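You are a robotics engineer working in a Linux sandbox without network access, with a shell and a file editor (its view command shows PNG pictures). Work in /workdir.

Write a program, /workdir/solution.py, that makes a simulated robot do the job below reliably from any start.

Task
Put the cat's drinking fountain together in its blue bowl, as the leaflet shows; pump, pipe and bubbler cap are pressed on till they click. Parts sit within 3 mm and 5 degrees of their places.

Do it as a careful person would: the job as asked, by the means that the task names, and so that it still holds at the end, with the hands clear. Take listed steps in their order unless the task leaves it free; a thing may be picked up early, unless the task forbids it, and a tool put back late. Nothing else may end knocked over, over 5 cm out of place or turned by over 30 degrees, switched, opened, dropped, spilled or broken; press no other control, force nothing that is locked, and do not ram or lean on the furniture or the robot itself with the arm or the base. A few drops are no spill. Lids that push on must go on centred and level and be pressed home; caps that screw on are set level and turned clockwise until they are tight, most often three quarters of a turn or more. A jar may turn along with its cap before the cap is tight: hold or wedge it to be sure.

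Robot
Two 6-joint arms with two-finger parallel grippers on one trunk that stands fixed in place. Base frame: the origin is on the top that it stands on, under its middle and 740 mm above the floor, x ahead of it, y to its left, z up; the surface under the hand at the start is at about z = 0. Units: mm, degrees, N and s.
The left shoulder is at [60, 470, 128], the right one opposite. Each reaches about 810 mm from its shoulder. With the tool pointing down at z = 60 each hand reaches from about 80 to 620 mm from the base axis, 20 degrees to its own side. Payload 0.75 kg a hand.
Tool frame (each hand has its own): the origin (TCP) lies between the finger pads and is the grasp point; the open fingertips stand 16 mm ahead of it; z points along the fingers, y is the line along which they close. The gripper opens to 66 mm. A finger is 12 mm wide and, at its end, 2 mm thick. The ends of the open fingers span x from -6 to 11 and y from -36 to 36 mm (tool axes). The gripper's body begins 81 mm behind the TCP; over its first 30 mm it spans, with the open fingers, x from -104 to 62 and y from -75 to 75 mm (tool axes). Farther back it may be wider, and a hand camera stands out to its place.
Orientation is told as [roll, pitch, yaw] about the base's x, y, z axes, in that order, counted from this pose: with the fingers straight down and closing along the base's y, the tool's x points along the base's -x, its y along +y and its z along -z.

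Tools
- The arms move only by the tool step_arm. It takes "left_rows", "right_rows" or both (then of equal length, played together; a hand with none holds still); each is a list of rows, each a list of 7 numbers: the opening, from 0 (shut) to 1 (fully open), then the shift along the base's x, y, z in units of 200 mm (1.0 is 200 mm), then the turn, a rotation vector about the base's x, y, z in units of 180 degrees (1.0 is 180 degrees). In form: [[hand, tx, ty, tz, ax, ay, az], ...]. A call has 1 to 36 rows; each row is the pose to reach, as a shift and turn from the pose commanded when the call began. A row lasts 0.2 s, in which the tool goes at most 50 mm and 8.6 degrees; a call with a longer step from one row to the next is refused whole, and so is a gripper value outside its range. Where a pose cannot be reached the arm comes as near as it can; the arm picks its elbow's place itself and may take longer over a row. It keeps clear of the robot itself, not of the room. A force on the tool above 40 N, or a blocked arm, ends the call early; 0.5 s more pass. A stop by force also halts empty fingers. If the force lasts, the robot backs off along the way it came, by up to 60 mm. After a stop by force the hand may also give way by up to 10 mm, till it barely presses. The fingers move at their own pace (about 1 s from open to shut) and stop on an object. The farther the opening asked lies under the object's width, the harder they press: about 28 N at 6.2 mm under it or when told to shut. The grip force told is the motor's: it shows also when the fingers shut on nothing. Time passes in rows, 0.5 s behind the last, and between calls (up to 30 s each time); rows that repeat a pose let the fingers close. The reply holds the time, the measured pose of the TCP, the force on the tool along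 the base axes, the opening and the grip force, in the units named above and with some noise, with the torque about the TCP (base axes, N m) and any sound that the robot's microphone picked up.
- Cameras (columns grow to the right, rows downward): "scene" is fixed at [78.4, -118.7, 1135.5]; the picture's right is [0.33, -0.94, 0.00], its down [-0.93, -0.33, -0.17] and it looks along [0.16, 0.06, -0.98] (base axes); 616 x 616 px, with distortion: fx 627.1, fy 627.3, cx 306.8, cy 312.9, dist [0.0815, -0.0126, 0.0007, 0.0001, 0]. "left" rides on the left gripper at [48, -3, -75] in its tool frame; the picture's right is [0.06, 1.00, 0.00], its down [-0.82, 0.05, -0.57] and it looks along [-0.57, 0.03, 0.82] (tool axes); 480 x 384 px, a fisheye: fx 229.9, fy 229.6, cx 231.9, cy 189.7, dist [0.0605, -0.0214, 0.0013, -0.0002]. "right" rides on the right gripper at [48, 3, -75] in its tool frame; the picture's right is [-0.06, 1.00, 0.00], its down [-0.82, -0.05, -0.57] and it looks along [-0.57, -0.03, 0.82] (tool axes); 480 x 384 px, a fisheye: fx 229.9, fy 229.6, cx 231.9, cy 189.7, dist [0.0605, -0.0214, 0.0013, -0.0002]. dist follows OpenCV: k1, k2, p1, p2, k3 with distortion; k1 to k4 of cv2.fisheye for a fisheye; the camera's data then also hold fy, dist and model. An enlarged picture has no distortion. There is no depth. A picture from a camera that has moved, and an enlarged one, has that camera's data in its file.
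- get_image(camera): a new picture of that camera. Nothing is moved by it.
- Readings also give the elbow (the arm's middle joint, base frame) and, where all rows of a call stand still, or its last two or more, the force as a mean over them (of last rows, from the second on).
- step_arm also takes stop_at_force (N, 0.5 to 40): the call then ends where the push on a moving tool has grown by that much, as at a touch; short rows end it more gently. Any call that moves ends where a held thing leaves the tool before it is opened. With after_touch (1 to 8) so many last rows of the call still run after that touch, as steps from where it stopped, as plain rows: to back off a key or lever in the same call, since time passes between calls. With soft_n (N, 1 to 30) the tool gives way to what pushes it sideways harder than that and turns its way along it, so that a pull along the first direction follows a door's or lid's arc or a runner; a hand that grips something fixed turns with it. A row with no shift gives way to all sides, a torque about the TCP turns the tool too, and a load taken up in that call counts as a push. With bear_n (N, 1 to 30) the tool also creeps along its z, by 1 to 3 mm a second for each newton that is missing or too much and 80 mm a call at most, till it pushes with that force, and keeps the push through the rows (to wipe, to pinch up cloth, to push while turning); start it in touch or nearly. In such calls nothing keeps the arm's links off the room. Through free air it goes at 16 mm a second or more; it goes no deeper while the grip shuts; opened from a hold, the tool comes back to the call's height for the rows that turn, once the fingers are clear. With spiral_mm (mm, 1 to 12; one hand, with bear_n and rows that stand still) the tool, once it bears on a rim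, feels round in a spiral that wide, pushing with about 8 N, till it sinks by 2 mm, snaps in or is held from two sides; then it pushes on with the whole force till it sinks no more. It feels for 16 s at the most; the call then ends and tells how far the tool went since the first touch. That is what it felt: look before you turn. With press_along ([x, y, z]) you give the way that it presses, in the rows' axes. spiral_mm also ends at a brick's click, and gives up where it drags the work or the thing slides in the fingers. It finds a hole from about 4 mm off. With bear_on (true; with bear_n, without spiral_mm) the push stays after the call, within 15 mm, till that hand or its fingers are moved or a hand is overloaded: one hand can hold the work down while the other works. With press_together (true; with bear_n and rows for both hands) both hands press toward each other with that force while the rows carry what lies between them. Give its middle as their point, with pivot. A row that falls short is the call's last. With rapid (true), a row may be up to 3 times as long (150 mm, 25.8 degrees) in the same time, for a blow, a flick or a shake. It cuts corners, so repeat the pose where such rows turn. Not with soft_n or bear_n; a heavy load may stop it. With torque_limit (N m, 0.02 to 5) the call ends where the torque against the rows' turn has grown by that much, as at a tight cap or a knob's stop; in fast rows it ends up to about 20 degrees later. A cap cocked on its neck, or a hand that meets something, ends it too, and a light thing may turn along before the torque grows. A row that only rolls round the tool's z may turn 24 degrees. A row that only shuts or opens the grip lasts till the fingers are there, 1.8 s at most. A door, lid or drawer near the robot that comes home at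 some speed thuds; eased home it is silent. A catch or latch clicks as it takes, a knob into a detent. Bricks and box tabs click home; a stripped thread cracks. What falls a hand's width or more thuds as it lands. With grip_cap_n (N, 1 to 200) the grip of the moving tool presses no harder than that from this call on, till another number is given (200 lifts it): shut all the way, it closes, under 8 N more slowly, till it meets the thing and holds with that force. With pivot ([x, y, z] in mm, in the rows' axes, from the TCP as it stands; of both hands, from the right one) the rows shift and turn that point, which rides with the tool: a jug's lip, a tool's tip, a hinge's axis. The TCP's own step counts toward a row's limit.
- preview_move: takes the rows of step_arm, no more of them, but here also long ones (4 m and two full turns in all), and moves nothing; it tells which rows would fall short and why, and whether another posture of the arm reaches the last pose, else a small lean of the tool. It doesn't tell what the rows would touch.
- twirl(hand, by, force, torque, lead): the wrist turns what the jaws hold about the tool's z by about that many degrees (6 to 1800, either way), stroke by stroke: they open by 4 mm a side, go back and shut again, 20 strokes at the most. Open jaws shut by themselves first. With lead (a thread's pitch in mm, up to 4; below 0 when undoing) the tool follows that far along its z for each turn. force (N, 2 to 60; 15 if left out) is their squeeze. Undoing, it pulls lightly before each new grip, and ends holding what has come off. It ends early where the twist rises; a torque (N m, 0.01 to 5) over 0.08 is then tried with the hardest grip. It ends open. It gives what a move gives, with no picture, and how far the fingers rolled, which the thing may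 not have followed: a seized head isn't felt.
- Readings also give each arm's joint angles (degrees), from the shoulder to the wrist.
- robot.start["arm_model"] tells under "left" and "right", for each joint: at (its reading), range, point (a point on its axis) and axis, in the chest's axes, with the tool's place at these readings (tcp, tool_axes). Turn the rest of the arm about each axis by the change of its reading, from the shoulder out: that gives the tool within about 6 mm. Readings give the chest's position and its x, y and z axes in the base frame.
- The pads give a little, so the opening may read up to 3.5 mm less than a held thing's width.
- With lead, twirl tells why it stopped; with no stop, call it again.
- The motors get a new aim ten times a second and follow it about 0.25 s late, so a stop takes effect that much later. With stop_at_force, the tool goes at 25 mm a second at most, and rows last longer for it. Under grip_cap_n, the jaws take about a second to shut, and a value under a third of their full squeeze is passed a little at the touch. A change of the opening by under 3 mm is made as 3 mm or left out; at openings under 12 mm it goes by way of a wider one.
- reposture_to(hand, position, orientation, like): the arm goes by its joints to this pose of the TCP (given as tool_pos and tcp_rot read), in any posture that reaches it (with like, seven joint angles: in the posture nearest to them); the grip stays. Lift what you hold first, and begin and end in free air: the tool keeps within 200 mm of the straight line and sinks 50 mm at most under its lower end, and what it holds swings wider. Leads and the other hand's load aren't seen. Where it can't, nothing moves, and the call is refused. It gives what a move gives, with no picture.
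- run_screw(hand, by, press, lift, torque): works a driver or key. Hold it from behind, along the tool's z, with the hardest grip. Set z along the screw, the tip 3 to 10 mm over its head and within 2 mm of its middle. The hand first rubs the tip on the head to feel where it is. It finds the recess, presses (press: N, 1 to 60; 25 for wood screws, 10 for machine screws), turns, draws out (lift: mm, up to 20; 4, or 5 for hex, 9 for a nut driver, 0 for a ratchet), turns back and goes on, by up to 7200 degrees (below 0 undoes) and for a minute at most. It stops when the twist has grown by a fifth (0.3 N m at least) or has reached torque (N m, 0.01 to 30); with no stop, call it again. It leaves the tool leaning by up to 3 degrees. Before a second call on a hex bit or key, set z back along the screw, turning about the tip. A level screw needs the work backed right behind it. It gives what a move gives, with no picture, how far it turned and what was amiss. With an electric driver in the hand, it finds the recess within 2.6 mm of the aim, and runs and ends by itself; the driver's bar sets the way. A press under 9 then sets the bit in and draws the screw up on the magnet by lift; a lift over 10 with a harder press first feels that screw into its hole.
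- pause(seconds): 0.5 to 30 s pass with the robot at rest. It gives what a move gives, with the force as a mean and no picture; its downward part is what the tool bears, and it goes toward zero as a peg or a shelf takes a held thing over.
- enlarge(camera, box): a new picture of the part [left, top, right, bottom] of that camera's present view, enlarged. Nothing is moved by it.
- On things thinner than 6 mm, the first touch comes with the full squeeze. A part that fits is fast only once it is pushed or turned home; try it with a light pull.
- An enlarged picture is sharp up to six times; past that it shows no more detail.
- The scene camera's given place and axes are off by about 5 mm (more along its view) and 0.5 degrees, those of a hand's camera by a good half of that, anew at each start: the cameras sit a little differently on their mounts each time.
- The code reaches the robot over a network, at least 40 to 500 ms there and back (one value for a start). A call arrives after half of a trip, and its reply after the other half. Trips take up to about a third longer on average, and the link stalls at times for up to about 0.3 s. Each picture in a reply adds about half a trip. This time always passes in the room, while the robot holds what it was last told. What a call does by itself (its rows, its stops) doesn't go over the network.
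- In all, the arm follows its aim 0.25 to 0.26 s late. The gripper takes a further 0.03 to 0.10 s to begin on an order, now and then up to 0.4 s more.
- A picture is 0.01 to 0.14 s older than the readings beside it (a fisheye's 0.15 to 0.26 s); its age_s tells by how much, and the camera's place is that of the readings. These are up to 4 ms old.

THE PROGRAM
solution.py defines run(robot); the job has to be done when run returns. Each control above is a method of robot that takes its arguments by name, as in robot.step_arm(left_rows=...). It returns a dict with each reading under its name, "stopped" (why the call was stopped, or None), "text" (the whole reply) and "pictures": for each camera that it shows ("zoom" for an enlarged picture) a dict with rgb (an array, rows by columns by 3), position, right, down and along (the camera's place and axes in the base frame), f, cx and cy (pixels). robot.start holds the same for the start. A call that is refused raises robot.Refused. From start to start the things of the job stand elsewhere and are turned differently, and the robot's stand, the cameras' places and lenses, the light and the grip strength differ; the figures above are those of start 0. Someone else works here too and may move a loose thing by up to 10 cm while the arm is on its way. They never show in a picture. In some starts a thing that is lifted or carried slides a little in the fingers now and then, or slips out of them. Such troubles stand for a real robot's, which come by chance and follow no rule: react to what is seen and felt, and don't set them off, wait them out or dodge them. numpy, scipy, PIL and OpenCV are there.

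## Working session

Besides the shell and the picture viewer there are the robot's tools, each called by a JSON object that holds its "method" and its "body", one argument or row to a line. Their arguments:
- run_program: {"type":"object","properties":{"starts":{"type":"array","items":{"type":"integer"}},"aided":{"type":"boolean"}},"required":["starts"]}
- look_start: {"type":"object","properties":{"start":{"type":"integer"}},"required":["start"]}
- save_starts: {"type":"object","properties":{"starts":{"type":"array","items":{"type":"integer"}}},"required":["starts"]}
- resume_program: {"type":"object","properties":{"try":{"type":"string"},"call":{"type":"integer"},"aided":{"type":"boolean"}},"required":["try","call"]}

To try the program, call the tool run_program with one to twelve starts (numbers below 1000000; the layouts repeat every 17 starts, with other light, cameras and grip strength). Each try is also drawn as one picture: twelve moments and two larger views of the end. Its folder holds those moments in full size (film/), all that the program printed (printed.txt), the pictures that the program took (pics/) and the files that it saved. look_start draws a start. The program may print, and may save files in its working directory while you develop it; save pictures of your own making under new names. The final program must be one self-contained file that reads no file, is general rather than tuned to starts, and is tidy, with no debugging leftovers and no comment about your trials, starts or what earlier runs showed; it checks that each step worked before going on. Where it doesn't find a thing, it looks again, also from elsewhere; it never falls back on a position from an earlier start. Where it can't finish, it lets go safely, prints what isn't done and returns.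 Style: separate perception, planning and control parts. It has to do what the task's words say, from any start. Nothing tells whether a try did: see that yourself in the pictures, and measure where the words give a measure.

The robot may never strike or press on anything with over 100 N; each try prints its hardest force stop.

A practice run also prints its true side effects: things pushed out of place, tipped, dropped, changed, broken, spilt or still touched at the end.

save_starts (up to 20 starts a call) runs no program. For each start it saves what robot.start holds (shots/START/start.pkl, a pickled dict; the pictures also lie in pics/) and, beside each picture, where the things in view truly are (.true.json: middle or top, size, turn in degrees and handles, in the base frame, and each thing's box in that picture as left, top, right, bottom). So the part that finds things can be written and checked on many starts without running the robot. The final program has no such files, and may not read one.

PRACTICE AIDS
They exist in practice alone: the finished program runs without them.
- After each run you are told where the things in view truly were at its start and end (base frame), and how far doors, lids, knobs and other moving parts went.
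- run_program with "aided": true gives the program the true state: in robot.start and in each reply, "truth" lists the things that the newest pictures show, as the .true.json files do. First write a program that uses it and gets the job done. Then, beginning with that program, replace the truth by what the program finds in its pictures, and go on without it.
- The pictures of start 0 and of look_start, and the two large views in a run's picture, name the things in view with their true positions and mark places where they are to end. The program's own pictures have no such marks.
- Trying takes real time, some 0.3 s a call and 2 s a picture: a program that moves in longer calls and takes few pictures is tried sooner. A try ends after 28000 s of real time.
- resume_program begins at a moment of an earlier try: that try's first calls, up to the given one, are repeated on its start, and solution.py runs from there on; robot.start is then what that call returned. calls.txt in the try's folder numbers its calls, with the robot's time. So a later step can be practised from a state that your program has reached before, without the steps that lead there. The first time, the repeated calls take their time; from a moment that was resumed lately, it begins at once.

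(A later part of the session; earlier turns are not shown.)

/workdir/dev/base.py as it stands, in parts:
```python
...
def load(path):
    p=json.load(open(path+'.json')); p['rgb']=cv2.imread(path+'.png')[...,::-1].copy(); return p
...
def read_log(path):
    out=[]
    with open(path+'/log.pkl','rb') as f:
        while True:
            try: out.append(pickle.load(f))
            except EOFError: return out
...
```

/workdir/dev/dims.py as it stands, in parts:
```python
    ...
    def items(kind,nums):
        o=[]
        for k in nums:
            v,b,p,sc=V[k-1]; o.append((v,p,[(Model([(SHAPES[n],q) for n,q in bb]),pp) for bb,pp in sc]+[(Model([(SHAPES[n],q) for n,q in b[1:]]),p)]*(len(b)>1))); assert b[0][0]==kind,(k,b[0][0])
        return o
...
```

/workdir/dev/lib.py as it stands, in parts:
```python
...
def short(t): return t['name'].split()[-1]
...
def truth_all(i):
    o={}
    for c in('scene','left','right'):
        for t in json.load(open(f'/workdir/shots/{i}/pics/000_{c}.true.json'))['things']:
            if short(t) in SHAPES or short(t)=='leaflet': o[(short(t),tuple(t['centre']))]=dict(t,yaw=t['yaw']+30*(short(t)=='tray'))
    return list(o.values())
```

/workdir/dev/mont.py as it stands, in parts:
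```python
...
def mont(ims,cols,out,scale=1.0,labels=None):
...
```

```bash
cd /workdir; cat src/k_arm.py src/m_job.py; cat dev/aid.py; cat solution.py
```

```text
# ======================================================================================
# Control: moving one arm precisely in spite of its soft joints, and taking its pictures.
# ======================================================================================

class Arm:
    """One arm with its gripper and camera.

    A joint sags under its load and sticks within a band of friction. Each move allows for both,
    so the arm keeps track of where each joint's aim stands in its band: the slack.
    """

    SAG = np.array([0.0, 1.68, 1.54, 4.0, 3.3, 0.0])
    BAND = np.array([0.22, 0.09, 0.45, 0.10, 0.08, 0.33])
    BAND_GROWTH = np.array([0.0, 0.93, 0.0, 2.0, 2.5, 0.0])
    SCATTER = np.array([0.13, 0.20, 0.28, 0.12, 0.17, 0.20])
    MOST_ROWS = 36

    def __init__(self, robot, side, world):
        self.robot, self.side, self.world, self.link = robot, side, world, world.links[side]
        self.q, self.slack, self.opening, self.load = None, np.zeros(6), FULL_OPENING, None
        self.read(robot.start)
        view = View(robot.start["pictures"][side])
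        self.given_mount = view.pose = inverse(self.link.forward(self.q)) @ view.pose
        self.lens = view
        fingers = fit_model([view], Fingers(self.gap), pose(), [2.5, 2.5, 2.5, 0.01, 0.01, 0.01], tries=300)
        self.mount = inverse(fingers.pose) @ self.given_mount

    def read(self, reply):
        key = self.side + "_"
        tool = pose(reply[key + "tool_pos"],
                    Rotation.from_euler("xyz", reply[key + "tcp_rot"], degrees=True).as_matrix() @ TOOL_DOWN)
        q = np.delete(reply[key + "joint angles"], 2) * self.link.sense
        slopes = self.link.jacobian(q)
        q = q + np.linalg.solve(slopes.T @ slopes + 0.02 * np.eye(6), slopes.T @ difference(tool, self.link.forward(q)))
        if self.q is not None:
            self.world.moved(self.side, q - self.q)
        self.q, self.gap, self.reply = q, reply[key + "finger_gap"], reply

    @property
    def tool(self):
        return self.world.tool(self.side, self.q)

    def band(self, q):
        return self.BAND + self.BAND_GROWTH * np.abs(self.link.loads(q))

    def aim(self, q, slack):
        return self.link.forward(q - self.SAG * self.link.loads(q) + slack)

    def send(self, changes, **options):
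        """Plays rows of shifts and turns from the present aim."""
        rows = [[float(self.opening / FULL_OPENING), *map(float, change / [200, 200, 200, 180, 180, 180])]
                for change in changes]
        self.read(self.robot.step_arm(**{self.side + "_rows": rows}, **options))
        return self.reply

    def follow(self, route, shift=34, turn=7, **options):
        """Takes the joints along a route of postures, easing into the last; joints at rest are relaxed."""
        path = spaced([self.q, *route], self.link, shift, turn)
        if np.linalg.norm(self.link.jacobian(path[-1]) @ (path[-1] - path[-2])) > 10:
            path[-1:] = [path[-2] + (path[-1] - path[-2]) * share for share in (0.6, 0.9, 1.0)]
        ways = np.sign(np.diff(path, axis=0).round(6))
        aims = [self.aim(self.q, self.slack)] + [self.aim(q, way * self.band(q)) for q, way in zip(path[1:], ways)]
        index = 1
        while index < len(aims):
            step = difference(aims[index], aims[index - 1])
            if np.linalg.norm(step[:3]) > 48 or np.linalg.norm(step[3:]) > 8.3:
                aims.insert(index, nudged(aims[index - 1], step / 2))
            else:
                index += 1
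        before = self.q
        for first in range(1, len(aims), self.MOST_ROWS):
            reply = self.send([difference(aim, aims[first - 1]) for aim in aims[first:first + self.MOST_ROWS]],
                              **options)
            if reply["stopped"]:
                self.slack = np.zeros(6)
                return False
        band = self.band(self.q)
        slack = np.clip(ways[-1] * band + path[-1] - self.q, -band, band)
        self.slack = np.where((self.q - before) * ways[-1] > 1.0, ways[-1] * band, slack)
        return True

    def steer(self, frame, target, tolerance, moves=4, **options):
        """Brings a frame that rides on the tool to a target, to within six tolerances if it can.

        Every joint that moves adds some scatter, so each move uses only the joints that are worth it.
        Returns what is left of the way.
        """
        for _ in range(moves):
            now = self.tool @ frame
            way = difference(target, now) / tolerance
            if np.abs(way).max() <= 1:
                break
            slopes = carried(now[:3, 3] - self.tool[:3, 3]) @ self.link.jacobian(self.q) / tolerance[:, None]
            best, change = way @ way, None
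            for used in map(np.array, product((False, True), repeat=6)):
                step = np.zeros(6)
                step[used] = np.linalg.solve(slopes[:, used].T @ slopes[:, used] + 0.02 * np.eye(used.sum()),
                                             slopes[:, used].T @ way)
                cost = ((way - slopes @ step) ** 2).sum() + ((slopes * self.SCATTER * used) ** 2).sum() * 0.7
                if cost < best - 1e-6:
                    best, change = cost, step
            if change is None:
                break
            if not self.follow(self.straight(frame, change), shift=14, turn=4, **options):
                break
        return difference(target, self.tool @ frame)

    def straight(self, frame, change):
        """Postures that keep the frame on the straight line along which a change of the joints starts."""
        start, used = self.tool @ frame, change != 0
        way = carried(start[:3, 3] - self.tool[:3, 3]) @ self.link.jacobian(self.q) @ change
        if np.abs(change).max() < 2:
            return [self.q + change]
        q, route, weights = self.q.copy(), [], np.array([1, 1, 1, 1.5, 1.5, 1.5])
        for share in np.linspace(0, 1, int(np.linalg.norm(way[:3]) / 14) + 2)[1:]:
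            for _ in range(3):
                tool = self.world.tool(self.side, q)
                now = tool @ frame
                slopes = (carried(now[:3, 3] - tool[:3, 3]) @ self.link.jacobian(q))[:, used] * weights[:, None]
                q[used] += np.linalg.solve(slopes.T @ slopes + 0.05 * np.eye(used.sum()),
                                           slopes.T @ (difference(nudged(start, way * share), now) * weights))
            route.append(q.copy())
        return route

    def grip(self, opening, **options):
        """Moves the fingers and waits for them."""
        self.opening = opening
        return self.send(np.zeros((3, 6)), **options)

    def bear(self, force, seconds, **options):
        """Presses straight down with the force, and tells whether a click was heard."""
        reply = self.send(np.zeros((int(seconds / 0.2), 6)), bear_n=force, press_along=[0, 0, -1], **options)
        self.slack = self.band(self.q) * np.sign(np.linalg.lstsq(self.link.jacobian(self.q), -np.eye(6)[2],
                                                                 rcond=None)[0].round(2))
        return "click" in reply["text"]

    def look(self, points=None):
        """A picture from the hand's camera; enlarged round the points, if any are given."""
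        if points is None:
            picture = self.robot.get_image(camera=self.side)["pictures"][self.side]
        else:
            pixels = self.lens.pixels(apply(inverse(self.tool @ self.mount), points))
            low, high = np.maximum(pixels.min(0), 0), np.minimum(pixels.max(0), self.lens.size)
            half = np.clip((high - low).max() / 2 + 8, 45, 160)
            middle = np.clip((low + high) / 2, half, self.lens.size - half)
            box = [int(value) for value in np.r_[middle - half, middle + half]]
            picture = self.robot.enlarge(camera=self.side, box=box)["pictures"]["zoom"]
        view = View(picture)
        camera = self.link.forward(self.q) @ self.given_mount
        view.side, view.q = self.side, self.q
        view.mount = self.mount @ pose(rotation=camera[:3, :3].T @ view.pose[:3, :3])
        self.world.place_view(view)
        Fingers(self.gap).blank(view, view.mount)
        return view


# ======================================================================================
# The job.
# ======================================================================================

class Step:
    """A part's place in the bowl: its height, how far it slides in to get there, and whether it clicks."""

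    def __init__(self, kind, height, rise, clicks=False):
        self.kind, self.height, self.rise, self.clicks = kind, height, rise, clicks


STEPS = (Step("pump", 6, 6, True), Step("sleeve", 12, 28), Step("pipe", 40, 14, True), Step("tray", 48, 82),
         Step("pod", 51, 6), Step("pod", 51, 6), Step("pod", 51, 6), Step("dish", 75, 55), Step("ring", 95, 35),
         Step("cup", 105, 25), Step("cap", 116, 14, True))
ROUGH = np.array([3.0, 3.0, 4.0, 2.0, 2.0, 4.0])
PINCH = np.array([1.2, 1.2, 0.8, 1.5, 1.5, 3.0])
FINE = np.array([0.45, 0.45, 1.6, 1.2, 1.2, 6.0])
SLIDE = np.array([0.5, 0.5, 2.0, 0.8, 0.8, 3.0])
PINCH_POINT = pose([2.5, 0, 14])


class Job:
    def __init__(self, robot):
        chest = np.array(robot.start["chest position"])
        self.robot = robot
        self.world = World({side: Linkage(robot.start["arm_model"][side], chest) for side in SIDES})
        self.arms = {side: Arm(robot, side, self.world) for side in SIDES}
        self.fountain = self.tray = None
        self.pockets = []

    def hull(self, arm):
        return Hull(arm.opening if arm.load is None else arm.gap,
                    arm.load and (SHAPES[arm.load.kind], arm.load.pose))

    def travel(self, arm, tool, ignore=()):
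        goal = self.world.joints(arm.side, tool)
        route = Space(self.world, arm.side, ignore).route(arm.q, goal, self.hull(arm))
        arm.follow(route[1:])
        trace("travel", arm.side, len(route), difference(tool, arm.tool), arm.reply["stopped"])  # dev

    def park(self, arm):
        sign = np.sign(arm.link.shoulder[1])
        tool = pose([300, 450 * sign, 270], tool_rotation(-10 * sign, 10))
        if np.linalg.norm(arm.tool[:3, 3] - tool[:3, 3]) > 30:
            self.travel(arm, tool)

    def screens(self, arm, thing):
        screens = [(other.model, other.pose) for other in self.world.things if other is not thing]
        if arm.load is not None and arm.load is not thing:
            screens.append((arm.load.model, arm.tool @ arm.load.pose))
        return screens

    def observe(self, arm, view, thing, tries=200):
        fit = fit_model([view], thing.model, thing.pose, self.world.expected_spread(view, thing),
                        self.screens(arm, thing), tries)
        before = thing.pose  # dev
        good = fit.support > 0.35 and self.world.update(view, thing, fit)
        trace("see", thing.kind, "%.2f" % fit.support, fit.count, good, difference(fit.pose, before), thing.pose[:3, 3])  # dev
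        snap(view, [(thing.model, fit.pose)], self.screens(arm, thing))  # dev
        return good

    def check_load(self, arm, view, spread):
        load = arm.load
        fit = fit_model([view], load.model, view.tool @ load.pose, spread, tries=150)
        trace("load", load.kind, "%.2f" % fit.support, fit.count, difference(fit.pose, view.tool @ load.pose), arm.gap)  # dev
        snap(view, [(load.model, fit.pose)])  # dev
        if fit.support > 0.3:
            load.pose = inverse(view.tool) @ fit.pose
        return fit.support > 0.3

    def targets(self, step):
        if step.kind == "pod":
            return [self.tray.pose @ pose(place + UP * TRAY_FLOOR) for place in self.pockets]
        return [self.fountain.pose @ pose(UP * step.height)]

    def take(self, thing, grasp):
        arm, hold = self.arms[grasp.side], HOLDS[thing.kind]
        self.park(self.arms[SIDES[1 - SIDES.index(arm.side)]])
        grip = inverse(thing.pose) @ grasp.source @ grasp.grip
        arm.opening = FULL_OPENING
        self.travel(arm, shifted(thing.pose @ grip, UP * HOVER))
        self.world.doubt(thing, [3, 3, 0, 0, 0, 3 * (thing.kind in ("pipe", "tray"))])
        self.observe(arm, arm.look(thing.model.corners(thing.pose)), thing)
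        arm.opening = hold.opening
        pinch = grip @ PINCH_POINT
        left = arm.steer(PINCH_POINT, shifted(thing.pose @ pinch, UP * 14), ROUGH / 2, moves=2)
        trace("pre", left)  # dev
        self.observe(arm, arm.look(thing.model.corners(thing.pose)), thing)
        left = arm.steer(PINCH_POINT, thing.pose @ pinch, PINCH)
        trace("at", left)  # dev
        arm.grip(0, grip_cap_n=hold.force)
        trace("gap", arm.gap, arm.reply[arm.side + "_gripper_force"])  # dev
        self.world.remove(thing)
        thing.pose = inverse(arm.tool) @ thing.pose @ inverse(thing.pose) @ thing.pose
        centred = inverse(thing.pose)
        thing.pose[1, 3] -= apply(thing.pose, UP * hold.height)[1]
        arm.load = thing
        arm.steer(pose(), shifted(arm.tool, UP * HOVER), ROUGH, moves=1)
        self.check_load(arm, arm.look(thing.model.corners(arm.tool @ thing.pose)), [1, 1, 1, 2, 2, 1])

    def put(self, step, grasp):
        arm = self.arms[grasp.side]
        part, base = arm.load, self.tray if step.kind == "pod" else self.fountain
        seat = inverse(base.pose) @ grasp.target
        seat = seat @ pose(rotation=rot_z(bearing((inverse(part.pose) @ inverse(grasp.grip))[:3, 0]) * -1))

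        def above(height):
            return shifted(base.pose @ seat, UP * height)

        def see():
            points = np.vstack([base.model.corners(base.pose),
                                part.model.corners(arm.tool @ part.pose)])
            view = arm.look(points)
            self.observe(arm, view, base)
            self.check_load(arm, view, [0.7, 0.7, 0.7, 1.5, 1.5, 1])

        self.travel(arm, above(step.rise + 30) @ inverse(part.pose))
        self.world.doubt(base, [2, 2, 0, 0, 0, 0])
        if step.kind not in ("tray", "dish"):
            see()
        left = arm.steer(part.pose, above(step.rise + 9), FINE * [2, 2, 2, 1, 1, 1], moves=2)
        if step.kind not in ("tray", "dish"):
            see()
        left = arm.steer(part.pose, above(step.rise + 4), FINE, moves=5)
        trace("aligned", left)  # dev
        truth(arm, step.kind)  # dev
        left = arm.steer(part.pose, above(max(step.rise - 6, 0)), FINE, moves=1)
        trace("entered", left, arm.reply[arm.side + "_ft_force"])  # dev
        if step.rise > 12:
            left = arm.steer(part.pose, above(3), SLIDE, moves=1)
            trace("slid", left, arm.reply[arm.side + "_ft_force"], arm.reply["stopped"])  # dev
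        heard = arm.bear(30 if step.clicks else 3, 2.0)
        trace("borne", heard, difference(above(0), arm.tool @ part.pose), arm.reply[arm.side + "_ft_force"], extra(arm.reply))  # dev
        if step.clicks:
            arm.bear(2, 1.6)
            trace("eased", difference(above(0), arm.tool @ part.pose), arm.reply[arm.side + "_ft_force"], extra(arm.reply))  # dev
        arm.grip(HOLDS[step.kind].release)
        trace("opened", difference(above(0), arm.tool @ part.pose), extra(arm.reply))  # dev
        place = inverse(base.pose) @ arm.tool @ part.pose
        arm.load = None
        goal = shifted(arm.tool, UP * (step.rise + 30))
        left = arm.steer(pose(), goal, SLIDE, moves=1)
        trace("lifted", left, extra(arm.reply))  # dev
        arm.opening = FULL_OPENING
        if step.kind == "tray":
            part.pose = base.pose @ pose(seat[:3, 3], rot_z(bearing(place[:3, 0])))
            self.world.add(part, [1, 1, 0.3, 0.3, 0.3, 3])
            self.tray, self.pockets = part, list(POCKET_PLACES)
        else:
            base.model.bodies.append((SHAPES[step.kind], seat))
        if step.kind == "pod":
            self.pockets.pop(int(np.argmin(np.linalg.norm(np.array(self.pockets) - seat[:3, 3], axis=1))))
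        self.world.doubt(base, [2, 2, 0, 0, 0, 0])
        self.observe(arm, arm.look(base.model.corners(base.pose)), base)
        truth(arm, step.kind)  # dev

    def fit(self, step):
        loose = [thing for thing in self.world.things if thing.kind == step.kind and thing is not self.tray]
        plans = [(plan_grasp(self.world, thing, self.targets(step), step.rise), thing) for thing in loose]
        grasp, thing = min((plan for plan in plans if plan[0]), key=lambda plan: plan[0].cost)
        trace("=====", step.kind, grasp.side, round(np.degrees(np.arctan2(grasp.grip[0, 2], -grasp.grip[2, 2]))), "%.1f" % grasp.cost, self.arms["left"].reply["time_s"], self.arms["right"].reply["time_s"])  # dev
        self.take(thing, grasp)
        self.put(step, grasp)
from lib import *
import os, builtins
import lib
_out=open('trace.txt','w'); _n=[0]; _robot=[None]
def trace(*a):
    print(*[np.round(x,1) if isinstance(x,np.ndarray) else x for x in a],file=_out); _out.flush()
def snap(view,items,screens=()):
    os.makedirs('snap',exist_ok=True); _n[0]+=1
    im=draw(view,items,1,screens=screens); cv2.putText(im,str(_n[0]),(4,20),0,0.7,(0,0,255),2); cv2.imwrite(f'snap/{_n[0]:03d}.jpg',im,[1,92]); print('   #%d'%_n[0],file=_out,end=' ')
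def extra(r):
    return [l for l in r['text'].split('\n') if not l.startswith(('left_','right_','chest','time_s','left joints','right joints'))]
def truth(arm,kind):
    T=arm.reply.get('truth') or []
    trace('   truth',[(short(t),t['centre'],t['tilt'],t['foot_top_z']) for t in T if short(t) in (kind,'bowl')])
lib.trace,lib.snap,lib.extra,lib.truth=trace,snap,extra,truth
def aided_survey(job):
    w=job.world
    for s in SIDES: job.park(job.arms[s])
    T={}
    for c in ('scene','left','right'):
        for t in job.robot.get_image(camera=c)['truth']: T[(short(t),tuple(t['centre']))]=t
    for t in job.robot.start['truth']: T[(short(t),tuple(t['centre']))]=t
    for t in T.values():
        if short(t)=='leaflet':
            R=rot_z(t['yaw']+90); w.leaflet=pose([*t['centre'][:2],0]-R[:,0]*96.5,R)
        elif short(t) in SHAPES:
            th=Thing(short(t),true_pose(dict(t,yaw=t['yaw']+30*(short(t)=='tray')))); w.add(th,[1,1,.3,.2,.2,1*(short(t) in('pipe','tray'))])
            if th.kind=='bowl': job.fountain=th
    for s in SIDES:
        arm=job.arms[s]; sg=np.sign(arm.link.shoulder[1]); B=job.fountain.pose[:3,3]
        job.travel(arm,pose(B+[-40,110*sg,200],tool_rotation(-70*sg,0)))
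        job.observe(arm,arm.look(job.fountain.model.corners(job.fountain.pose)),job.fountain,tries=600)
        job.park(arm)
import sys,time; sys.path.insert(0,'/workdir/dev')
from aid import *
def run(robot):
    t0=time.time(); job=Job(Log(robot))
    for side in SIDES:
        arm=job.arms[side]; sg=np.sign(arm.link.shoulder[1])
        for x,y,heading,lean in ((330,170,-10,-8),(170,200,10,-10),(450,400,0,0)):
            arm.follow([arm.link.solve(pose([x,y*sg,310],tool_rotation(heading*sg,lean)))])
            job.robot.get_image(camera=side)
            if x==330:
                for u in (20,220): job.robot.enlarge(camera=side,box=[u,0,u+240,240])
    print(time.strftime('%X',time.gmtime(t0)),time.strftime('%X',time.gmtime()))
```

```bash
cd /workdir; cat dev/lib.py dev/replay.py dev/snaps.py dev/t9.py dev/t12.py
```

```text
import glob as _g
for _f in sorted(_g.glob('/workdir/src/[a-z]_*.py')): exec(compile(open(_f).read(),_f,'exec'))
import pickle, json, sys
from mont import mont
from base import read_log, Log, plots
np.set_printoptions(linewidth=200,suppress=True,precision=2)
def draw(view,items,scale=2,crop=None,screens=()):
    im=cv2.resize(np.clip(view.rgb[...,::-1]*min(3,230/np.percentile(view.rgb,99)),0,255).astype(np.uint8),None,fx=scale,fy=scale,interpolation=cv2.INTER_CUBIC)
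    pts=[]
    for k,(model,place) in enumerate(items):
        pr=EdgeProbe(view,model,place,3,[it for j,it in enumerate(items) if j!=k and isinstance(it[0],Model)]+list(screens))
        if not pr.count: continue
        b,t=pr.attraction(0.7); b=b[:,len(pr.offsets)//2]; pts.append(pr.pixels)
        for (u,v),w in zip(pr.pixels,b):
            cv2.circle(im,(int(((u+.5)*scale-.5)*16),int(((v+.5)*scale-.5)*16)),14,(0,255,0) if w>0.35 else (0,0,255),-1,cv2.LINE_AA,4)
    if crop and pts:
        p=np.vstack(pts); c=(p.min(0)+p.max(0))/2*scale; h=np.ptp(p,axis=0).max()*scale*0.55+8
        im=cv2.resize(cv2.getRectSubPix(im,(int(2*h),int(2*h)),tuple(map(float,c))),(crop,crop),interpolation=cv2.INTER_AREA)
    return im
def short(t): return t['name'].split()[-1]
def true_pose(t):
    n=short(t); c=np.array(t['centre'],float)
    if n=='pipe':
        R=rot_z(t['yaw'])@rot_y(t['tilt']); return pose([c[0],c[1],10.4]-R[:,2]*45,R)
    return pose([c[0],c[1],0],rot_z(t['yaw']))
def read_pose(r,s): return pose(r[s+'_tool_pos'],Rotation.from_euler('xyz',r[s+'_tcp_rot'],degrees=True).as_matrix()@TOOL_DOWN)
def truth_all(i):
    o={}
    for c in('scene','left','right'):
        for t in json.load(open(f'/workdir/shots/{i}/pics/000_{c}.true.json'))['things']:
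            if short(t) in SHAPES or short(t)=='leaflet': o[(short(t),tuple(t['centre']))]=dict(t,yaw=t['yaw']+30*(short(t)=='tray'))
    return list(o.values())
import os,sys; sys.path.insert(0,'/workdir/dev'); os.chdir('/workdir/tmp/rp')
from aid import *
import aid,copy
class Replay:
    def __init__(s,run): s.L=read_log('/workdir/runs/'+run); s.start=s.L[0][2]; s.i=0
    def __getattr__(s,n):
        def call(**k):
            s.i+=1; m,kk,r=s.L[s.i]; assert m==n,(s.i,m,n); return r
        return call
if __name__=='__main__':
    V=[]
    def keep(view,items,screens=()): V.append((copy.copy(view),list(items[0][0].bodies),items[0][1],[(Model(m.bodies),p) for m,p in screens]))
    lib.snap=keep
    job=Job(Replay(sys.argv[1])); aided_survey(job)
    for step in STEPS: job.fit(step)
    names={id(v):k for k,v in SHAPES.items()}
    out=[]
    for v,b,p,sc in V:
        v.rgb=v.rgb.astype(np.uint8); out.append((v.__dict__,[(names[id(s)],q) for s,q in b],p,[([(names[id(s)],q) for s,q in m.bodies],pp) for m,pp in sc]))
    pickle.dump(out,open('/workdir/dev/views009.pkl','wb')); print(len(out))
import sys,cv2,glob
from mont import mont
run=glob.glob(f'/workdir/runs/{sys.argv[1]}*')[0]; size=int(sys.argv[2]); ims=[cv2.resize(cv2.imread(f'{run}/snap/{int(n):03d}.jpg'),(size,size),interpolation=cv2.INTER_AREA) for n in sys.argv[3:]]
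mont(ims,min(4,len(ims)),'/workdir/tmp/a.png')
from lib import *
import time
def world_of(i):
    st=pickle.load(open(f'../shots/{i}/start.pkl','rb'))
    w=World({s:Linkage(st['arm_model'][s],np.array(st['chest position'])) for s in SIDES})
    for t in truth_all(i):
        if short(t)=='leaflet':
            R=rot_z(t['yaw']+90); w.leaflet=pose([*t['centre'][:2],0]-R[:,0]*96.5,R)
        else: w.add(Thing(short(t),true_pose(t)),np.ones(6))
    return w
if __name__=='__main__':
  for i in range(17):
    w=world_of(i); B=[t for t in w.things if t.kind=='bowl']
    if not B: print(i,'no bowl'); continue
    B=B[0]; out=[]; t0=time.time()
    for kind,z,rise in (('pump',6,10),('sleeve',12,30),('pipe',40,15),('tray',48,84),('pod',51,10),('pod',51,10),('pod',51,10),('dish',75,57),('ring',95,37),('cup',105,27),('cap',116,14)):
        th=[t for t in w.things if t.kind==kind]
        if not th: out.append(kind+' -'); continue
        th=th[0]; places=[pose([0,0,z])] if kind!='pod' else pk
        g=plan_grasp(w,th,[B.pose@p for p in places],rise)
        w.remove(th)
        if kind=='tray': pk=[pose(p+UP*51) for p in POCKET_PLACES]
        if kind=='pod' and g:
            j=np.argmin([np.linalg.norm((B.pose@p)[:3,3]-g.target[:3,3]) for p in pk]); B.model.bodies.append((SHAPES[kind],pk.pop(j)))
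        elif kind!='pod': B.model.bodies.append((SHAPES[kind],places[0]))
        out.append(kind+(' NONE' if g is None else ' %s%d:%.1f'%(g.side[0],round(np.degrees(np.arctan2(g.grip[0,2],-g.grip[2,2]))),g.cost)))
    print(i,' '.join(out),'%.0fs'%(time.time()-t0),'' if w.leaflet is not None else 'noleaf')
from lib import *
import collections
D=collections.defaultdict(list); ims=[]
for st in (18,19,21,25,28,29,30,33):
    L=read_log(f'../runs/010_start{st}')
    for n,k,r in L:
        if n!='get_image': continue
        v=View(r['pictures'][k['camera']]); s=k['camera']
        M=inverse(read_pose(L[0][2],s))@View(L[0][2]['pictures'][s]).pose; Fingers(66).blank(v,M)
        px=np.stack(np.meshgrid(np.arange(480),np.arange(384)),-1); g=v.ground(px,0)
        tab=(g[...,0]>60)&(g[...,0]<600)&(np.abs(g[...,1])<500)&(v.clear>0)
        c=np.log(cv2.GaussianBlur(v.rgb,(0,0),0.7)+10); u=c[...,2]-c[...,0]
        w=tab&(u<np.percentile(u[tab],45)); wood=np.median(c[w],0); c=c-wood
        u=c[...,2]-c[...,0]; vv=c[...,1]-(c[...,0]+c[...,2])/2; l=c.mean(2)
        D['wood'].append([wood[0]-wood[2],np.exp(wood[1]),*np.percentile(u[w],[1,50]),0,0])
        if len(ims)<6 and st in(19,25,29) and len(D['wood'])%3==1: ims.append(np.clip(np.dstack([u*160+60,vv*400+100,-u*300]),0,255).astype(np.uint8)*(v.clear[...,None]))
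        lab,nl=ndimage.label((np.abs(u-0.03)>0.25)&(v.clear>0))
        for t in r['truth']:
            if short(t) not in SHAPES: continue
            m=v.cover(Model([(SHAPES[short(t)],pose())]).corners(true_pose(t)))
            if m.sum()<60 or (m&(v.clear>0)).sum()<0.95*m.sum() or m[:2].any() or m[:,[0,-1]].any(): continue
            ids=np.bincount(lab[m],minlength=2)[1:]
            if ids.max()==0: continue
            b=lab==ids.argmax()+1; ratio=b.sum()/m.sum()
            if 0.3<ratio<1.6: D[short(t)].append([*np.percentile(u[b],[50,85]),*np.percentile(vv[b],[50,85]),np.median(l[b]),ratio])
            else: D[short(t)+'-miss'].append([ratio]*6)
print('u50 u85 v50 v85 l ratio')
for k,a in sorted(D.items()): a=np.array(a); print(k,len(a),a.min(0),a.max(0)) if 'miss' not in k else print(k,a[:,0])
mont([cv2.resize(i,(400,320)) for i in ims],3,'../tmp/a.png')
```

View /workdir/start0/pics/000_scene.png

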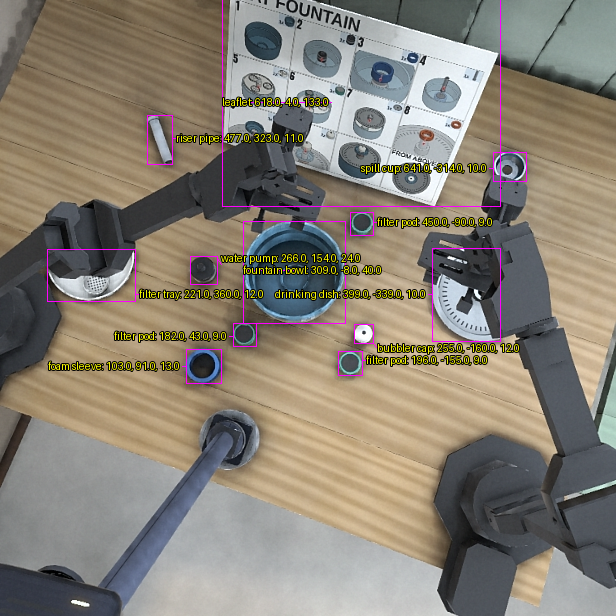

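```bash
cd /workdir/dev; cat base.py | head -60; cat mont.py; cat > t13.py <<'E'
from lib import *
st=sys.argv[1]
L=read_log(f'../runs/010_start{st}'); ims=[]
for n,k,r in L:
    if n=='get_image': ims.append(r['pictures'][k['camera']]['rgb'][...,::-1].copy())
mont(ims,3,'../tmp/a.png')
E
OMP_NUM_THREADS=1 python t13.py 25
cat > t14.py <<'E'
from lib import *
import collections
D=collections.defaultdict(list)
for i in range(17):
    T=truth_all(i)
    for t in T: D[short(t)].append(t['centre'][:2])
    st=pickle.load(open(f'../shots/{i}/start.pkl','rb')); p=st['pictures']['scene']
    print(i,len(T),np.round(p['position']),np.round(p['along'],2),p['rgb'].shape,round(p['f']))
for k,a in D.items(): a=np.array(a); print(k,len(a),a.min(0),a.max(0))
E
OMP_NUM_THREADS=1 python t14.py
```

```text
import numpy as np, cv2, pickle, json
from scipy.spatial.transform import Rotation as Rot
R0=np.diag([-1.,1.,-1.])
class Cam:
    def __init__(s,p):
        s.pos=np.array(p['position'],float)
        R=np.array([p['right'],p['down'],p['along']],float).T
        u,_,v=np.linalg.svd(R); s.R=u@v
        s.fx=p['f']; s.fy=p.get('fy',p['f']); s.cx=p['cx']; s.cy=p['cy']
        s.model=p.get('model','pinhole'); s.dist=np.array(p.get('dist',[0]*5),float)
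        s.rgb=p.get('rgb')
    def proj_c(s,P):
        x,y,z=P[...,0],P[...,1],P[...,2]
        if s.model=='fisheye':
            r=np.hypot(x,y)+1e-9; th=np.arctan2(r,z); t2=th*th; k=s.dist
            d=th*(1+t2*(k[0]+t2*(k[1]+t2*(k[2]+t2*k[3]))))/r
            a,b=x*d,y*d
        else:
            a,b=x/z,y/z
            if s.model=='radial':
                k1,k2,p1,p2,k3=s.dist; r2=a*a+b*b; f=1+r2*(k1+r2*(k2+r2*k3))
                a,b=a*f+2*p1*a*b+p2*(r2+2*a*a), b*f+p1*(r2+2*b*b)+2*p2*a*b
        return np.stack([s.fx*a+s.cx,s.fy*b+s.cy],-1)
    def proj(s,P): return s.proj_c((np.asarray(P,float)-s.pos)@s.R)
def load(path):
    p=json.load(open(path+'.json')); p['rgb']=cv2.imread(path+'.png')[...,::-1].copy(); return p
def pose_of(r,side):
    return np.array(r[side+'_tool_pos'],float), Rot.from_euler('xyz',r[side+'_tcp_rot'],degrees=True).as_matrix()@R0
def rows_to(d,rv,g=1.0,step=40,hold=0):
    d=np.array(d,float); rv=np.array(rv,float)
    n=int(max(1,np.ceil(np.linalg.norm(d)/step),np.ceil(np.linalg.norm(rv)/8)))
    rows=[[g,*(d*(i+1)/n/200),*(rv*(i+1)/n/180)] for i in range(n)]
    return rows+[rows[-1]]*hold
def move(robot,last,side,p,R,g=1.0,**k):
    p0,Ra=pose_of(last,side)
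    rv=Rot.from_matrix(R@Ra.T).as_rotvec(degrees=True)
    return robot.step_arm(**{side+'_rows':rows_to(np.array(p)-p0,rv,g)},**k)
def orient(heading,tilt=0,spin=0):
    # tool down, camera on the side opposite to heading; tilt leans the fingers toward the heading
    return Rot.from_euler('z',heading,degrees=True).as_matrix()@Rot.from_euler('y',-tilt,degrees=True).as_matrix()@Rot.from_euler('z',spin,degrees=True).as_matrix()@R0

def rz(a): c,s=np.cos(np.radians(a)),np.sin(np.radians(a)); return np.array([[c,-s,0],[s,c,0],[0,0,1.]])
def ry(a): c,s=np.cos(np.radians(a)),np.sin(np.radians(a)); return np.array([[c,0,s],[0,1.,0],[-s,0,c]])
L1,L2,L3,BEND=305.9,300.0,199.7,11.24
SH={'left':np.array([60,470,128.]),'right':np.array([60,-470,128.])}
def canon(r,side):
    q=np.delete(np.array(r[side+'_joint angles']),2)
    return q*([-1,1,1,-1,1,-1] if side=='left' else 1)
def fk(side,q,full=False):
    A=rz(q[0]); e=SH[side]+A@ry(q[1]+BEND)@[0,0,L1]; B=A@ry(q[1]+q[2]); w=e+B[:,2]*L2
    C=B@rz(q[3]); D=C@ry(q[4]); E=D@rz(q[5]); p=w+E[:,2]*L3
    if full: return p,E,np.array([SH[side],SH[side],e,w,w,w]),np.array([[0,0,1.],A[:,1],A[:,1],B[:,2],C[:,1],D[:,2]])
    return p,E
def ik(side,p,R,near=None):
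    w=p-R[:,2]*L3-SH[side]; d=np.linalg.norm(w)
    if d>L1+L2-0.5 or d<20: return None
    q0=np.degrees(np.arctan2(w[1],w[0])); t=np.degrees(np.arctan2(np.hypot(w[0],w[1]),w[2]))
    a=np.degrees(np.arccos((L1*L1+d*d-L2*L2)/(2*L1*d))); b=np.degrees(np.arccos((L2*L2+d*d-L1*L1)/(2*L2*d)))
    q1=t-a-BEND; q2=t+b-q1; M=(rz(q0)@ry(t+b)).T@R
    q4=np.degrees(np.arccos(np.clip(M[2,2],-1,1))); q3=np.degrees(np.arctan2(M[1,2],M[0,2])); q5=np.degrees(np.arctan2(M[2,1],-M[2,0]))
import sys,cv2,numpy as np
def mont(ims,cols,out,scale=1.0,labels=None):
    ims=[cv2.resize(i,None,fx=scale,fy=scale,interpolation=cv2.INTER_AREA if scale<1 else cv2.INTER_CUBIC) for i in ims]
    h=max(i.shape[0] for i in ims); w=max(i.shape[1] for i in ims)
    rows=(len(ims)+cols-1)//cols
    M=np.zeros((rows*h,cols*w,3),np.uint8)
    for k,i in enumerate(ims):
        r,c=divmod(k,cols); M[r*h:r*h+i.shape[0],c*w:c*w+i.shape[1]]=i
        if labels: cv2.putText(M,str(labels[k]),(c*w+3,r*h+16),0,0.55,(0,255,255),2)
    cv2.imwrite(out,M)
if __name__=='__main__':
    out,cols,scale=sys.argv[1],int(sys.argv[2]),float(sys.argv[3])
    fs=sys.argv[4:]
    mont([cv2.imread(f) for f in fs],cols,out,scale,[f.split('/')[-1][:-4] for f in fs])
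0 13 [  78. -119. 1136.] [ 0.16  0.06 -0.98] (616, 616, 3) 627
1 13 [-597. -827.  866.] [ 0.62  0.58 -0.53] (616, 616, 3) 728
2 13 [ -37. -614.  932.] [ 0.32  0.52 -0.79] (616, 616, 3) 660
3 13 [ -98. -518.  806.] [ 0.35  0.58 -0.74] (616, 616, 3) 567
4 13 [  10.  175. 1142.] [ 0.22 -0.14 -0.97] (616, 616, 3) 543
5 12 [-524. -901. 1502.] [ 0.47  0.49 -0.73] (616, 616, 3) 823
6 13 [ -570. -1127.  1239.] [ 0.45  0.63 -0.63] (616, 616, 3) 823
7 13 [ -425. -1231.  1093.] [ 0.44  0.71 -0.55] (616, 616, 3) 823
8 13 [ -558. -1169.  1142.] [ 0.49  0.63 -0.6 ] (616, 616, 3) 823
9 13 [-436. -497. 1229.] [ 0.53  0.31 -0.79] (616, 616, 3) 823
10 13 [-1192. -2330.  1067.] [ 0.52  0.79 -0.33] (616, 616, 3) 823
11 13 [-419. -531.  558.] [ 0.65  0.58 -0.49] (616, 616, 3) 596
12 13 [-158. -548.  963.] [ 0.36  0.46 -0.81] (616, 616, 3) 569
13 13 [  28.   56. 1145.] [ 0.2  -0.09 -0.98] (616, 616, 3) 689
14 13 [ -74. -157. 1132.] [ 0.31  0.11 -0.94] (616, 616, 3) 649
15 13 [-186. -367. 1001.] [ 0.44  0.32 -0.84] (616, 616, 3) 629
16 13 [-243. -494.  711.] [ 0.5   0.59 -0.64] (616, 616, 3) 719
bowl 17 [248. -42.] [369.  80.]
sleeve 17 [52. -3.] [414. 317.]
tray 17 [172. 287.] [350. 459.]
pod 51 [  87. -381.] [529. 279.]
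dish 17 [ 118. -399.] [ 399. -179.]
ring 17 [ 68. -72.] [490. 410.]
cup 17 [ 322. -427.] [ 641. -118.]
pump 17 [  95. -124.] [580. 401.]
pipe 17 [219. -79.] [588. 419.]
cap 17 [ 238. -392.] [ 614. -121.]
leaflet 16 [543. -71.] [624. 174.]
```

View /workdir/tmp/a.png

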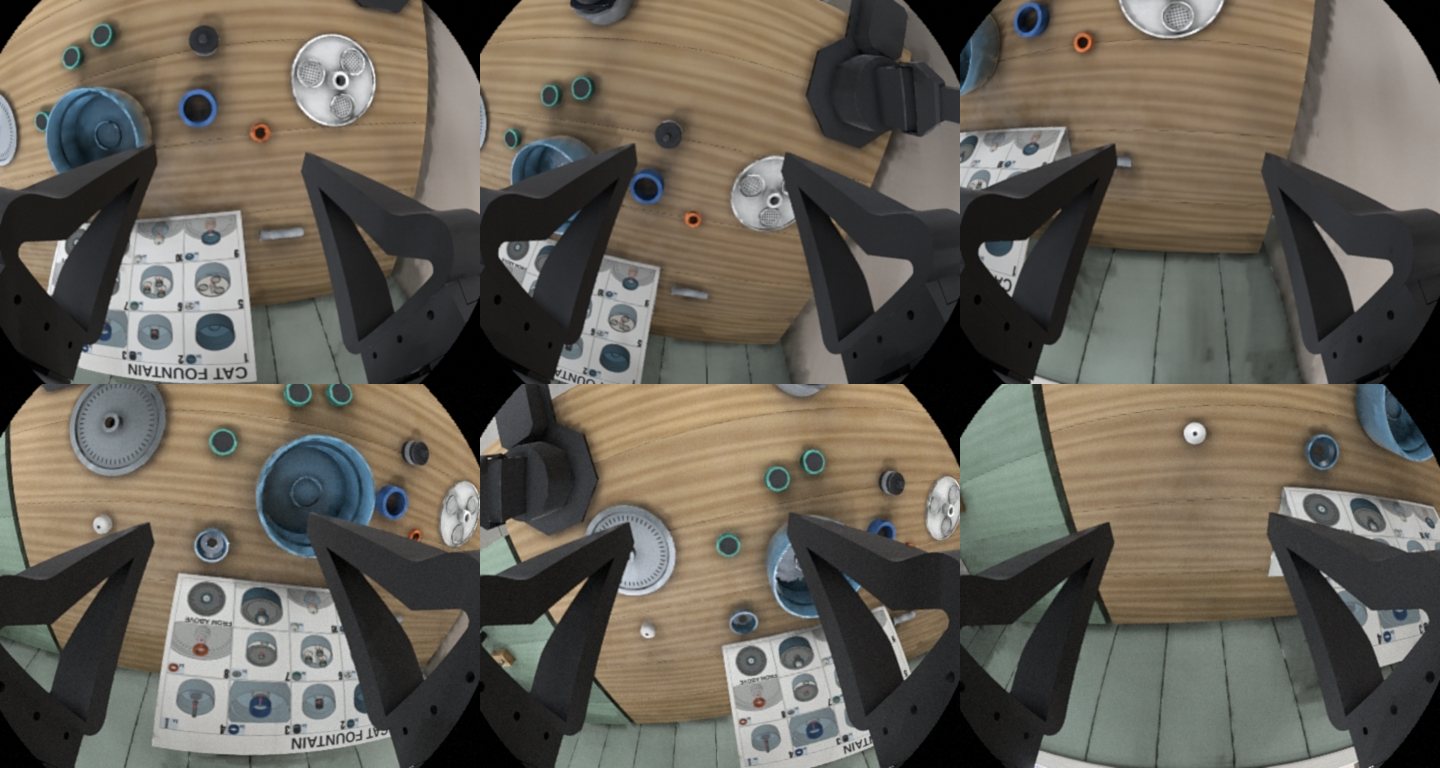

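```bash
cd /workdir/dev; OMP_NUM_THREADS=1 python t12.py; sed -n 1,400p ../runs/009_start0/trace.txt | cut -c1-200 | grep -v "truth\|see \|load " | sed -n 1,140p
```

```text
u50 u85 v50 v85 l ratio
bowl 1 [ 0.89  0.99  0.03  0.05 -0.4   1.05] [ 0.89  0.99  0.03  0.05 -0.4   1.05]
cap 19 [ 0.38  0.4  -0.05 -0.04  0.17  0.84] [ 0.43  0.44 -0.04 -0.03  0.58  1.09]
cup 22 [ 0.55  0.67 -0.04 -0.02 -0.53  0.98] [ 0.8   0.96  0.02  0.05 -0.07  1.16]
dish 8 [ 0.46  0.47 -0.05 -0.05 -0.18  0.99] [ 0.51  0.52 -0.03 -0.02  0.38  1.07]
pipe 14 [ 0.42  0.45 -0.05 -0.05 -0.14  0.78] [ 0.49  0.51 -0.03 -0.03  0.26  0.99]
pipe-miss [16.71 17.87]
pod 67 [ 0.51  0.68  0.08  0.15 -0.72  0.84] [ 0.58  0.8   0.12  0.22 -0.31  1.19]
pod-miss [25.38  2.39 19.46 24.02  6.43 16.7  29.03 17.99 24.44 23.83]
pump 24 [ 0.44  0.47 -0.06 -0.06 -0.86  0.6 ] [ 0.49  0.62 -0.03  0.15 -0.58  1.32]
pump-miss [18.7  12.78]
ring 22 [-0.55 -0.36 -0.11 -0.1  -0.52  0.35] [-0.36 -0.26 -0.06 -0.04 -0.19  1.06]
ring-miss [0.24]
sleeve 20 [ 0.79  1.11 -0.08 -0.06 -0.71  0.91] [ 1.08  1.21 -0.05 -0.03 -0.3   1.11]
sleeve-miss [13.49 13.17]
tray 6 [ 0.39  0.4  -0.04 -0.04  0.29  0.98] [ 0.42  0.42 -0.03 -0.03  0.38  1.03]
wood 48 [  0.27 100.86  -0.52  -0.01   0.     0.  ] [  0.54 149.37  -0.05   0.03   0.     0.  ]
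travel left 2 [-0.3  0.5  1.4 -0.2 -0.4 -0.2] None
travel right 2 [ 0.2 -0.9  0.7  0.  -0.1  0.1] None
travel left 2 [-1.  -0.9  0.7  0.2  0.2  0.2] None
   #1 travel left 2 [1.7 1.1 0.2 0.1 0.2 0. ] None
travel right 2 [-0.7  1.7  1.2  0.3  0.1 -0.3] None
   #2 travel right 2 [ 0.5 -1.3 -0.4 -0.   0.  -0. ] None
===== pump left 6 0.1 18.9 28.0
travel left 2 [-1.7 -0.4 -0.  -0.2  0.  -0.2] None
   #3 pre [-0.5  0.1 -1.3 -0.3 -0.1  0.1]
   #4 at [ 0.4 -0.3  1.1 -1.4 -1.1  0.5]
gap 42.8 28.1
   #5 travel left 4 [ 0.6 -0.7  0.   0.2  0.   0. ] None
   #9 aligned [ 0.  -0.3 -1.1 -0.8 -0.9  2.3]
entered [-0.4  1.2 -3.8 -0.7 -1.   1.5] [0.7, -0.2, 4.0]
borne False [-0.2  0.7  0.1 -0.1 -0.6  1.5] [-7.2, 14.3, 30.5] ['heard: snap']
eased [-0.1  0.6 -0.  -0.6 -0.9  1.5] [-3.4, 6.1, 4.2] []
opened [-0.2  0.8  3.6 -0.8 -1.   1.4] []
lifted [-0.4  1.6 -1.7  0.4  0.1 -0. ] []
===== sleeve left 6 0.1 68.7 28.0
travel left 4 [-0.5  0.6 -1.3  0.1 -0.1 -0.5] None
   #11 pre [-0.8 -0.5 -0.  -0.5 -0.2  0.2]
   #12 at [ 0.1 -0.6 -0.2 -1.5 -0.5  0.3]
gap 51.5 3.5
   #13 travel left 4 [-0.5  0.6  0.1  0.2  0.   0.3] None
   #17 aligned [-0.5  0.9  0.1 -0.3  1.7 -2.5]
entered [ 0.2 -0.1 -4.9 -0.9  1.3 -3.2] [-1.6, 2.8, 5.0]
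slid [ 1.7  2.3 -1.7 -1.9  0.8 -0.6] [-0.5, -1.0, 5.3] None
borne False [ 3.1  1.8  6.9 -1.9  0.7 -0.6] [-1.2, -0.2, 2.0] []
opened [ 2.2  0.3 10.1 -2.4  0.7 -0.5] []
lifted [-1.4  1.5 -1.5  0.3  0.2 -0.1] []
===== pipe left -63 1.0 109.2 28.0
travel left 4 [-1.6 -1.9 -1.  -0.1  0.3 -0.3] None
   #19 pre [ 0.1  0.4 -0.5  0.3 -0.4  0.4]
   #20 at [-0.4 -0.6 -0.5 -0.  -0.5 -1.2]
gap 17.1 27.9
   #21 travel left 4 [-0.8 -4.   0.2  0.4 -0.6 -0. ] None
   #25 aligned [-0.   0.   2.8  0.7 -0.4 -0.5]
entered [-0.3  0.  -1.   1.1 -0.1 -1.1] [-0.4, -0.9, 1.4]
slid [-0.1 -0.2  0.8 -0.4 -0.2 -0.2] [-0.9, 0.5, 3.9] None
borne False [-5.9  2.3  7.2  0.6  2.9  0.1] [-5.0, 7.0, 24.1] ['heard: snap']
eased [-3.3 -0.3  7.4 -0.9  1.2  0.6] [1.0, 0.4, 5.5] []
opened [ 1.7 -1.9 12.5 -0.9 -0.4 -0. ] []
lifted [ 0.2  0.4 -1.9  0.1 -0.7  2.3] []
===== tray left 12 0.6 158.4 28.0
travel left 3 [-0.5  1.9 -3.5  0.2  0.5 -0.8] None
   #27 pre [-0.3  0.2 -0.4 -0.2 -0.3 -0.4]
   #28 at [ 1.4 -0.4  0.5 -1.6 -2.5  0.6]
gap 29.1 28.0
   #29 travel left 2 [-0.8 -1.3  1.  -0.2 -0.1  0.3] None
aligned [ 0.1 -0.3  3.  -0.8 -0.4  0.9]
entered [ 0.3 -0.5 -0.8 -1.1 -0.6  0.9] [0.1, 1.4, -1.0]
slid [ 0.3 -0.7  2.2 -1.3 -0.7  0.2] [1.4, -1.5, 3.3] None
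borne False [ 0.5 -0.8  0.2 -1.4 -0.7  0.3] [0.4, -0.7, 5.5] []
opened [ 0.6 -1.   0.8 -1.5 -0.7 -0. ] []
lifted [ 1.2 -0.  -0.2  0.5 -0.2 -0.3] []
===== pod right 0 1.7 202.9 28.0
travel left 2 [0.6 1.2 0.8 0.2 0.2 0.2] None
travel right 2 [-0.4  1.1  0.2  0.2 -0.1  0.3] None
   #31 pre [-0.9 -1.  -1.2 -0.1 -0.1 -0.2]
   #32 at [-0.5 -0.5 -0.9  1.1 -0.6  0. ]
gap 38.4 27.9
   #33 travel right 3 [ 1.5  0.7  0.7 -0.1  0.2 -0.5] None
   #37 aligned [-1.1  0.7 -1.6  1.9 -1.2 -0.1]
entered [-0.  -0.5 -2.7  2.3 -1.9 -0.3] [-2.3, -3.7, 0.0]
borne False [-0.9 -2.  -0.8  1.9 -1.8 -0.4] [-0.9, -1.4, 3.2] []
opened [-0.9 -2.1 -0.9  1.9 -1.8 -0.4] []
lifted [ 0.2 -1.1 -1.8 -0.5  0.1 -0.3] []
===== pod left 6 1.7 214.1 250.3
travel right 3 [-0.8 -0.3 -0.3  0.2 -0.1 -0.3] None
travel left 2 [-0.3  1.   0.2  0.3  0.3 -0.3] None
   #39 pre [ 1.5 -0.4 -0.6 -0.1 -0.5 -0.1]
   #40 at [ 0.2 -0.4 -0.2 -0.9 -0.5 -0.2]
gap 38.4 27.8
   #41 travel left 4 [-0.4 -0.3 -2.9  0.1 -0.  -0. ] None
   #45 aligned [ 0.2  0.2  0.7 -0.8 -1.   2.2]
entered [-0.8  0.2 -2.  -1.3 -1.   3.3] [-0.3, -0.2, 0.8]
borne False [-1.1  1.6 -0.2 -0.9 -0.9  3.5] [-1.5, 1.5, 3.8] []
opened [-1.4  1.5 -0.3 -1.  -0.8  3.6] []
lifted [ 0.3 -0.6 -1.  -0.1 -0.1 -0.2] []
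===== pod right 6 1.8 296.4 258.9
travel left 2 [-1.2  0.1 -0.5 -0.1  0.2 -0.3] None
travel right 2 [ 0.5 -0.4  0.6 -0.2 -0.2  0.1] None
   #47 pre [ 0.6 -0.1 -1.3  0.2 -0.1 -0.2]
   #48 at [-0.3  0.2 -0.4 -0.7  1.1 -0. ]
gap 38.8 27.9
   #49 travel right 4 [ 0.4 -2.1 -0.8  0.2 -0.  -0.1] None
   #53 aligned [ 0.3  0.4  1.2  0.5  0.2 -0.9]
entered [ 0.2  0.1 -0.9  1.  -0.1 -0.8] [-2.0, -3.6, 0.1]
borne False [-0.9 -1.6 -0.4  0.5  0.1 -0.8] [-3.0, -3.3, 1.8] []
opened [-1.5 -2.2 -0.5  0.5  0.3 -0.8] []
lifted [ 0.8  0.1 -3.  -0.2  0.   0.6] []
===== dish right 12 0.4 302.7 339.1
travel right 3 [-0.6 -1.4 -0.  -0.1  0.   0.2] None
   #55 pre [ 0.7 -0.1  0.9 -0.  -0.  -0. ]
   #56 at [-0.3  0.1  0.6  0.5 -1.1  0. ]
gap 31.3 28.1
   #57 travel right 3 [ 1.6 -0.5  3.6  0.5 -0.3 -0.2] None
aligned [-0.  -0.4  0.2  0.7 -0.3  1.2]
entered [ 0.5  0.1  0.5  1.8 -0.9  0.4] [-2.2, -4.5, -1.2]
slid [ -0.6  -1.6 -43.7  -2.1   1.3   0.4] [-1.8, -2.9, -0.2] stopped in row 6 (right hand): the force on the tool passed its limit at 43 N (the readings are from after the stop); the commanded pose i
borne False [ -1.5  -3.6 -47.   -2.9   1.6   0.4] [-2.6, -2.6, 1.9] ['stops so far: 1, the hardest at 43 N']
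opened [ -1.   -3.5 -48.2  -2.8   1.6   0.4] ['stops so far: 1, the hardest at 43 N']
lifted [ 0.   0.2  0.3 -0.6  0.4 -0. ] ['stops so far: 1, the hardest at 43 N']
===== ring left 12 1.1 302.7 380.0
travel right 2 [-0.5  0.1 -2.  -0.2  0.2 -0.2] None
travel left 2 [-1.1 -0.4  0.7  0.1  0.1  0.1] None
   #59 pre [ 0.3 -0.4 -0.1 -0.2 -0.2 -0. ]
   #60 at [-1.1  0.4  0.9 -0.6 -0.6 -0. ]
gap 27.9 6.2
   #61 travel left 3 [-0.5 -0.6  0.4  0.1  0.2  0.1] None
   #65 aligned [ 0.1  0.3 -0.2 -0.6  0.4 -2.2]
entered [ 0.4  1.7 -4.4 -1.   0.1 -1.5] [-2.3, 3.6, 5.4]
slid [ 1.2  1.4  6.  -1.2  0.5 -1.8] [-1.7, 0.4, 2.1] stopped in row 5 (left hand): the held thing left the tool; the commanded pose is now the measured one
borne False [ 0.   3.6  6.2 -0.5  0.9 -1.7] [0.7, -2.9, 3.7] ['stops so far: 1, the hardest at 43 N']
opened [-0.4  3.2  6.2 -0.6  1.  -1.8] ['stops so far: 1, the hardest at 43 N']
lifted [ 1.3 -0.5  0.9  0.3 -0.1 -0.2] ['stops so far: 1, the hardest at 43 N']
===== cup right 18 1.2 424.2 386.2
travel left 2 [-0.1  1.8 -4.2  0.2  0.1  0.2] None
travel right 2 [-1.1  0.   2.3  0.1 -0.3  0.3] None
   #67 pre [1.5 0.4 0.5 0.3 0.4 0.3]
   #68 at [-3.  -1.5 -3.1  0.1  0.6  0.4]
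gap 55.8 28.1
   #69 travel right 3 [-0.5  0.8 -1.3 -0.   0.3  0. ] None
   #73 aligned [ 1.4 -3.2 -4.2  0.7  0.3  2.3]
entered [  0.8  -4.7 -13.    0.8   0.2   4.1] [-3.4, -1.8, 17.1]
slid [  0.9  -9.1 -19.7  -1.7   1.6   1. ] [0.1, 4.9, 22.6] None
borne False [ 0.3 -2.  -5.1  0.6  0.2  1.3] [1.2, 7.9, 4.6] ['stops so far: 1, the hardest at 43 N']
opened [ 0.6 -1.4 -4.9  0.7  0.1  1.3] ['stops so far: 1, the hardest at 43 N']
lifted [-2.5  7.2  6.7  1.6 -0.5 -0.1] ['stops so far: 1, the hardest at 43 N']
===== cap right 12 2.5 430.8 476.6
travel right 3 [-3.8  3.  -0.7 -0.5  0.3  0.7] None
   #75 pre [-0.  -0.3  0.6  0.4 -0.1 -0.2]
   #76 at [-0.2  0.6  1.   1.7 -0.8  0.2]
gap 31.0 27.5
   #77 travel right 3 [ 0.3  0.6  0.7 -0.   0.1 -0.5] None
   #81 aligned [ 0.2  0.4 -0.1  0.6 -0.4  1.2]
entered [ 1.6  0.7  0.7  1.5 -1.2  1.3] [-2.0, -2.7, 2.8]
slid [ 1.1  0.2 -4.  -0.1  0.1  0.6] [3.1, 6.8, 3.7] None
borne False [-1.1 -4.2  3.5 -3.7  2.2  0.5] [-2.3, -4.4, 24.5] ['heard: snap', 'stops so far: 1, the hardest at 43 N']
eased [-0.4 -3.2  3.9 -2.2  1.4  0.5] [-0.1, 1.2, 4.2] ['stops so far: 1, the hardest at 43 N']
```

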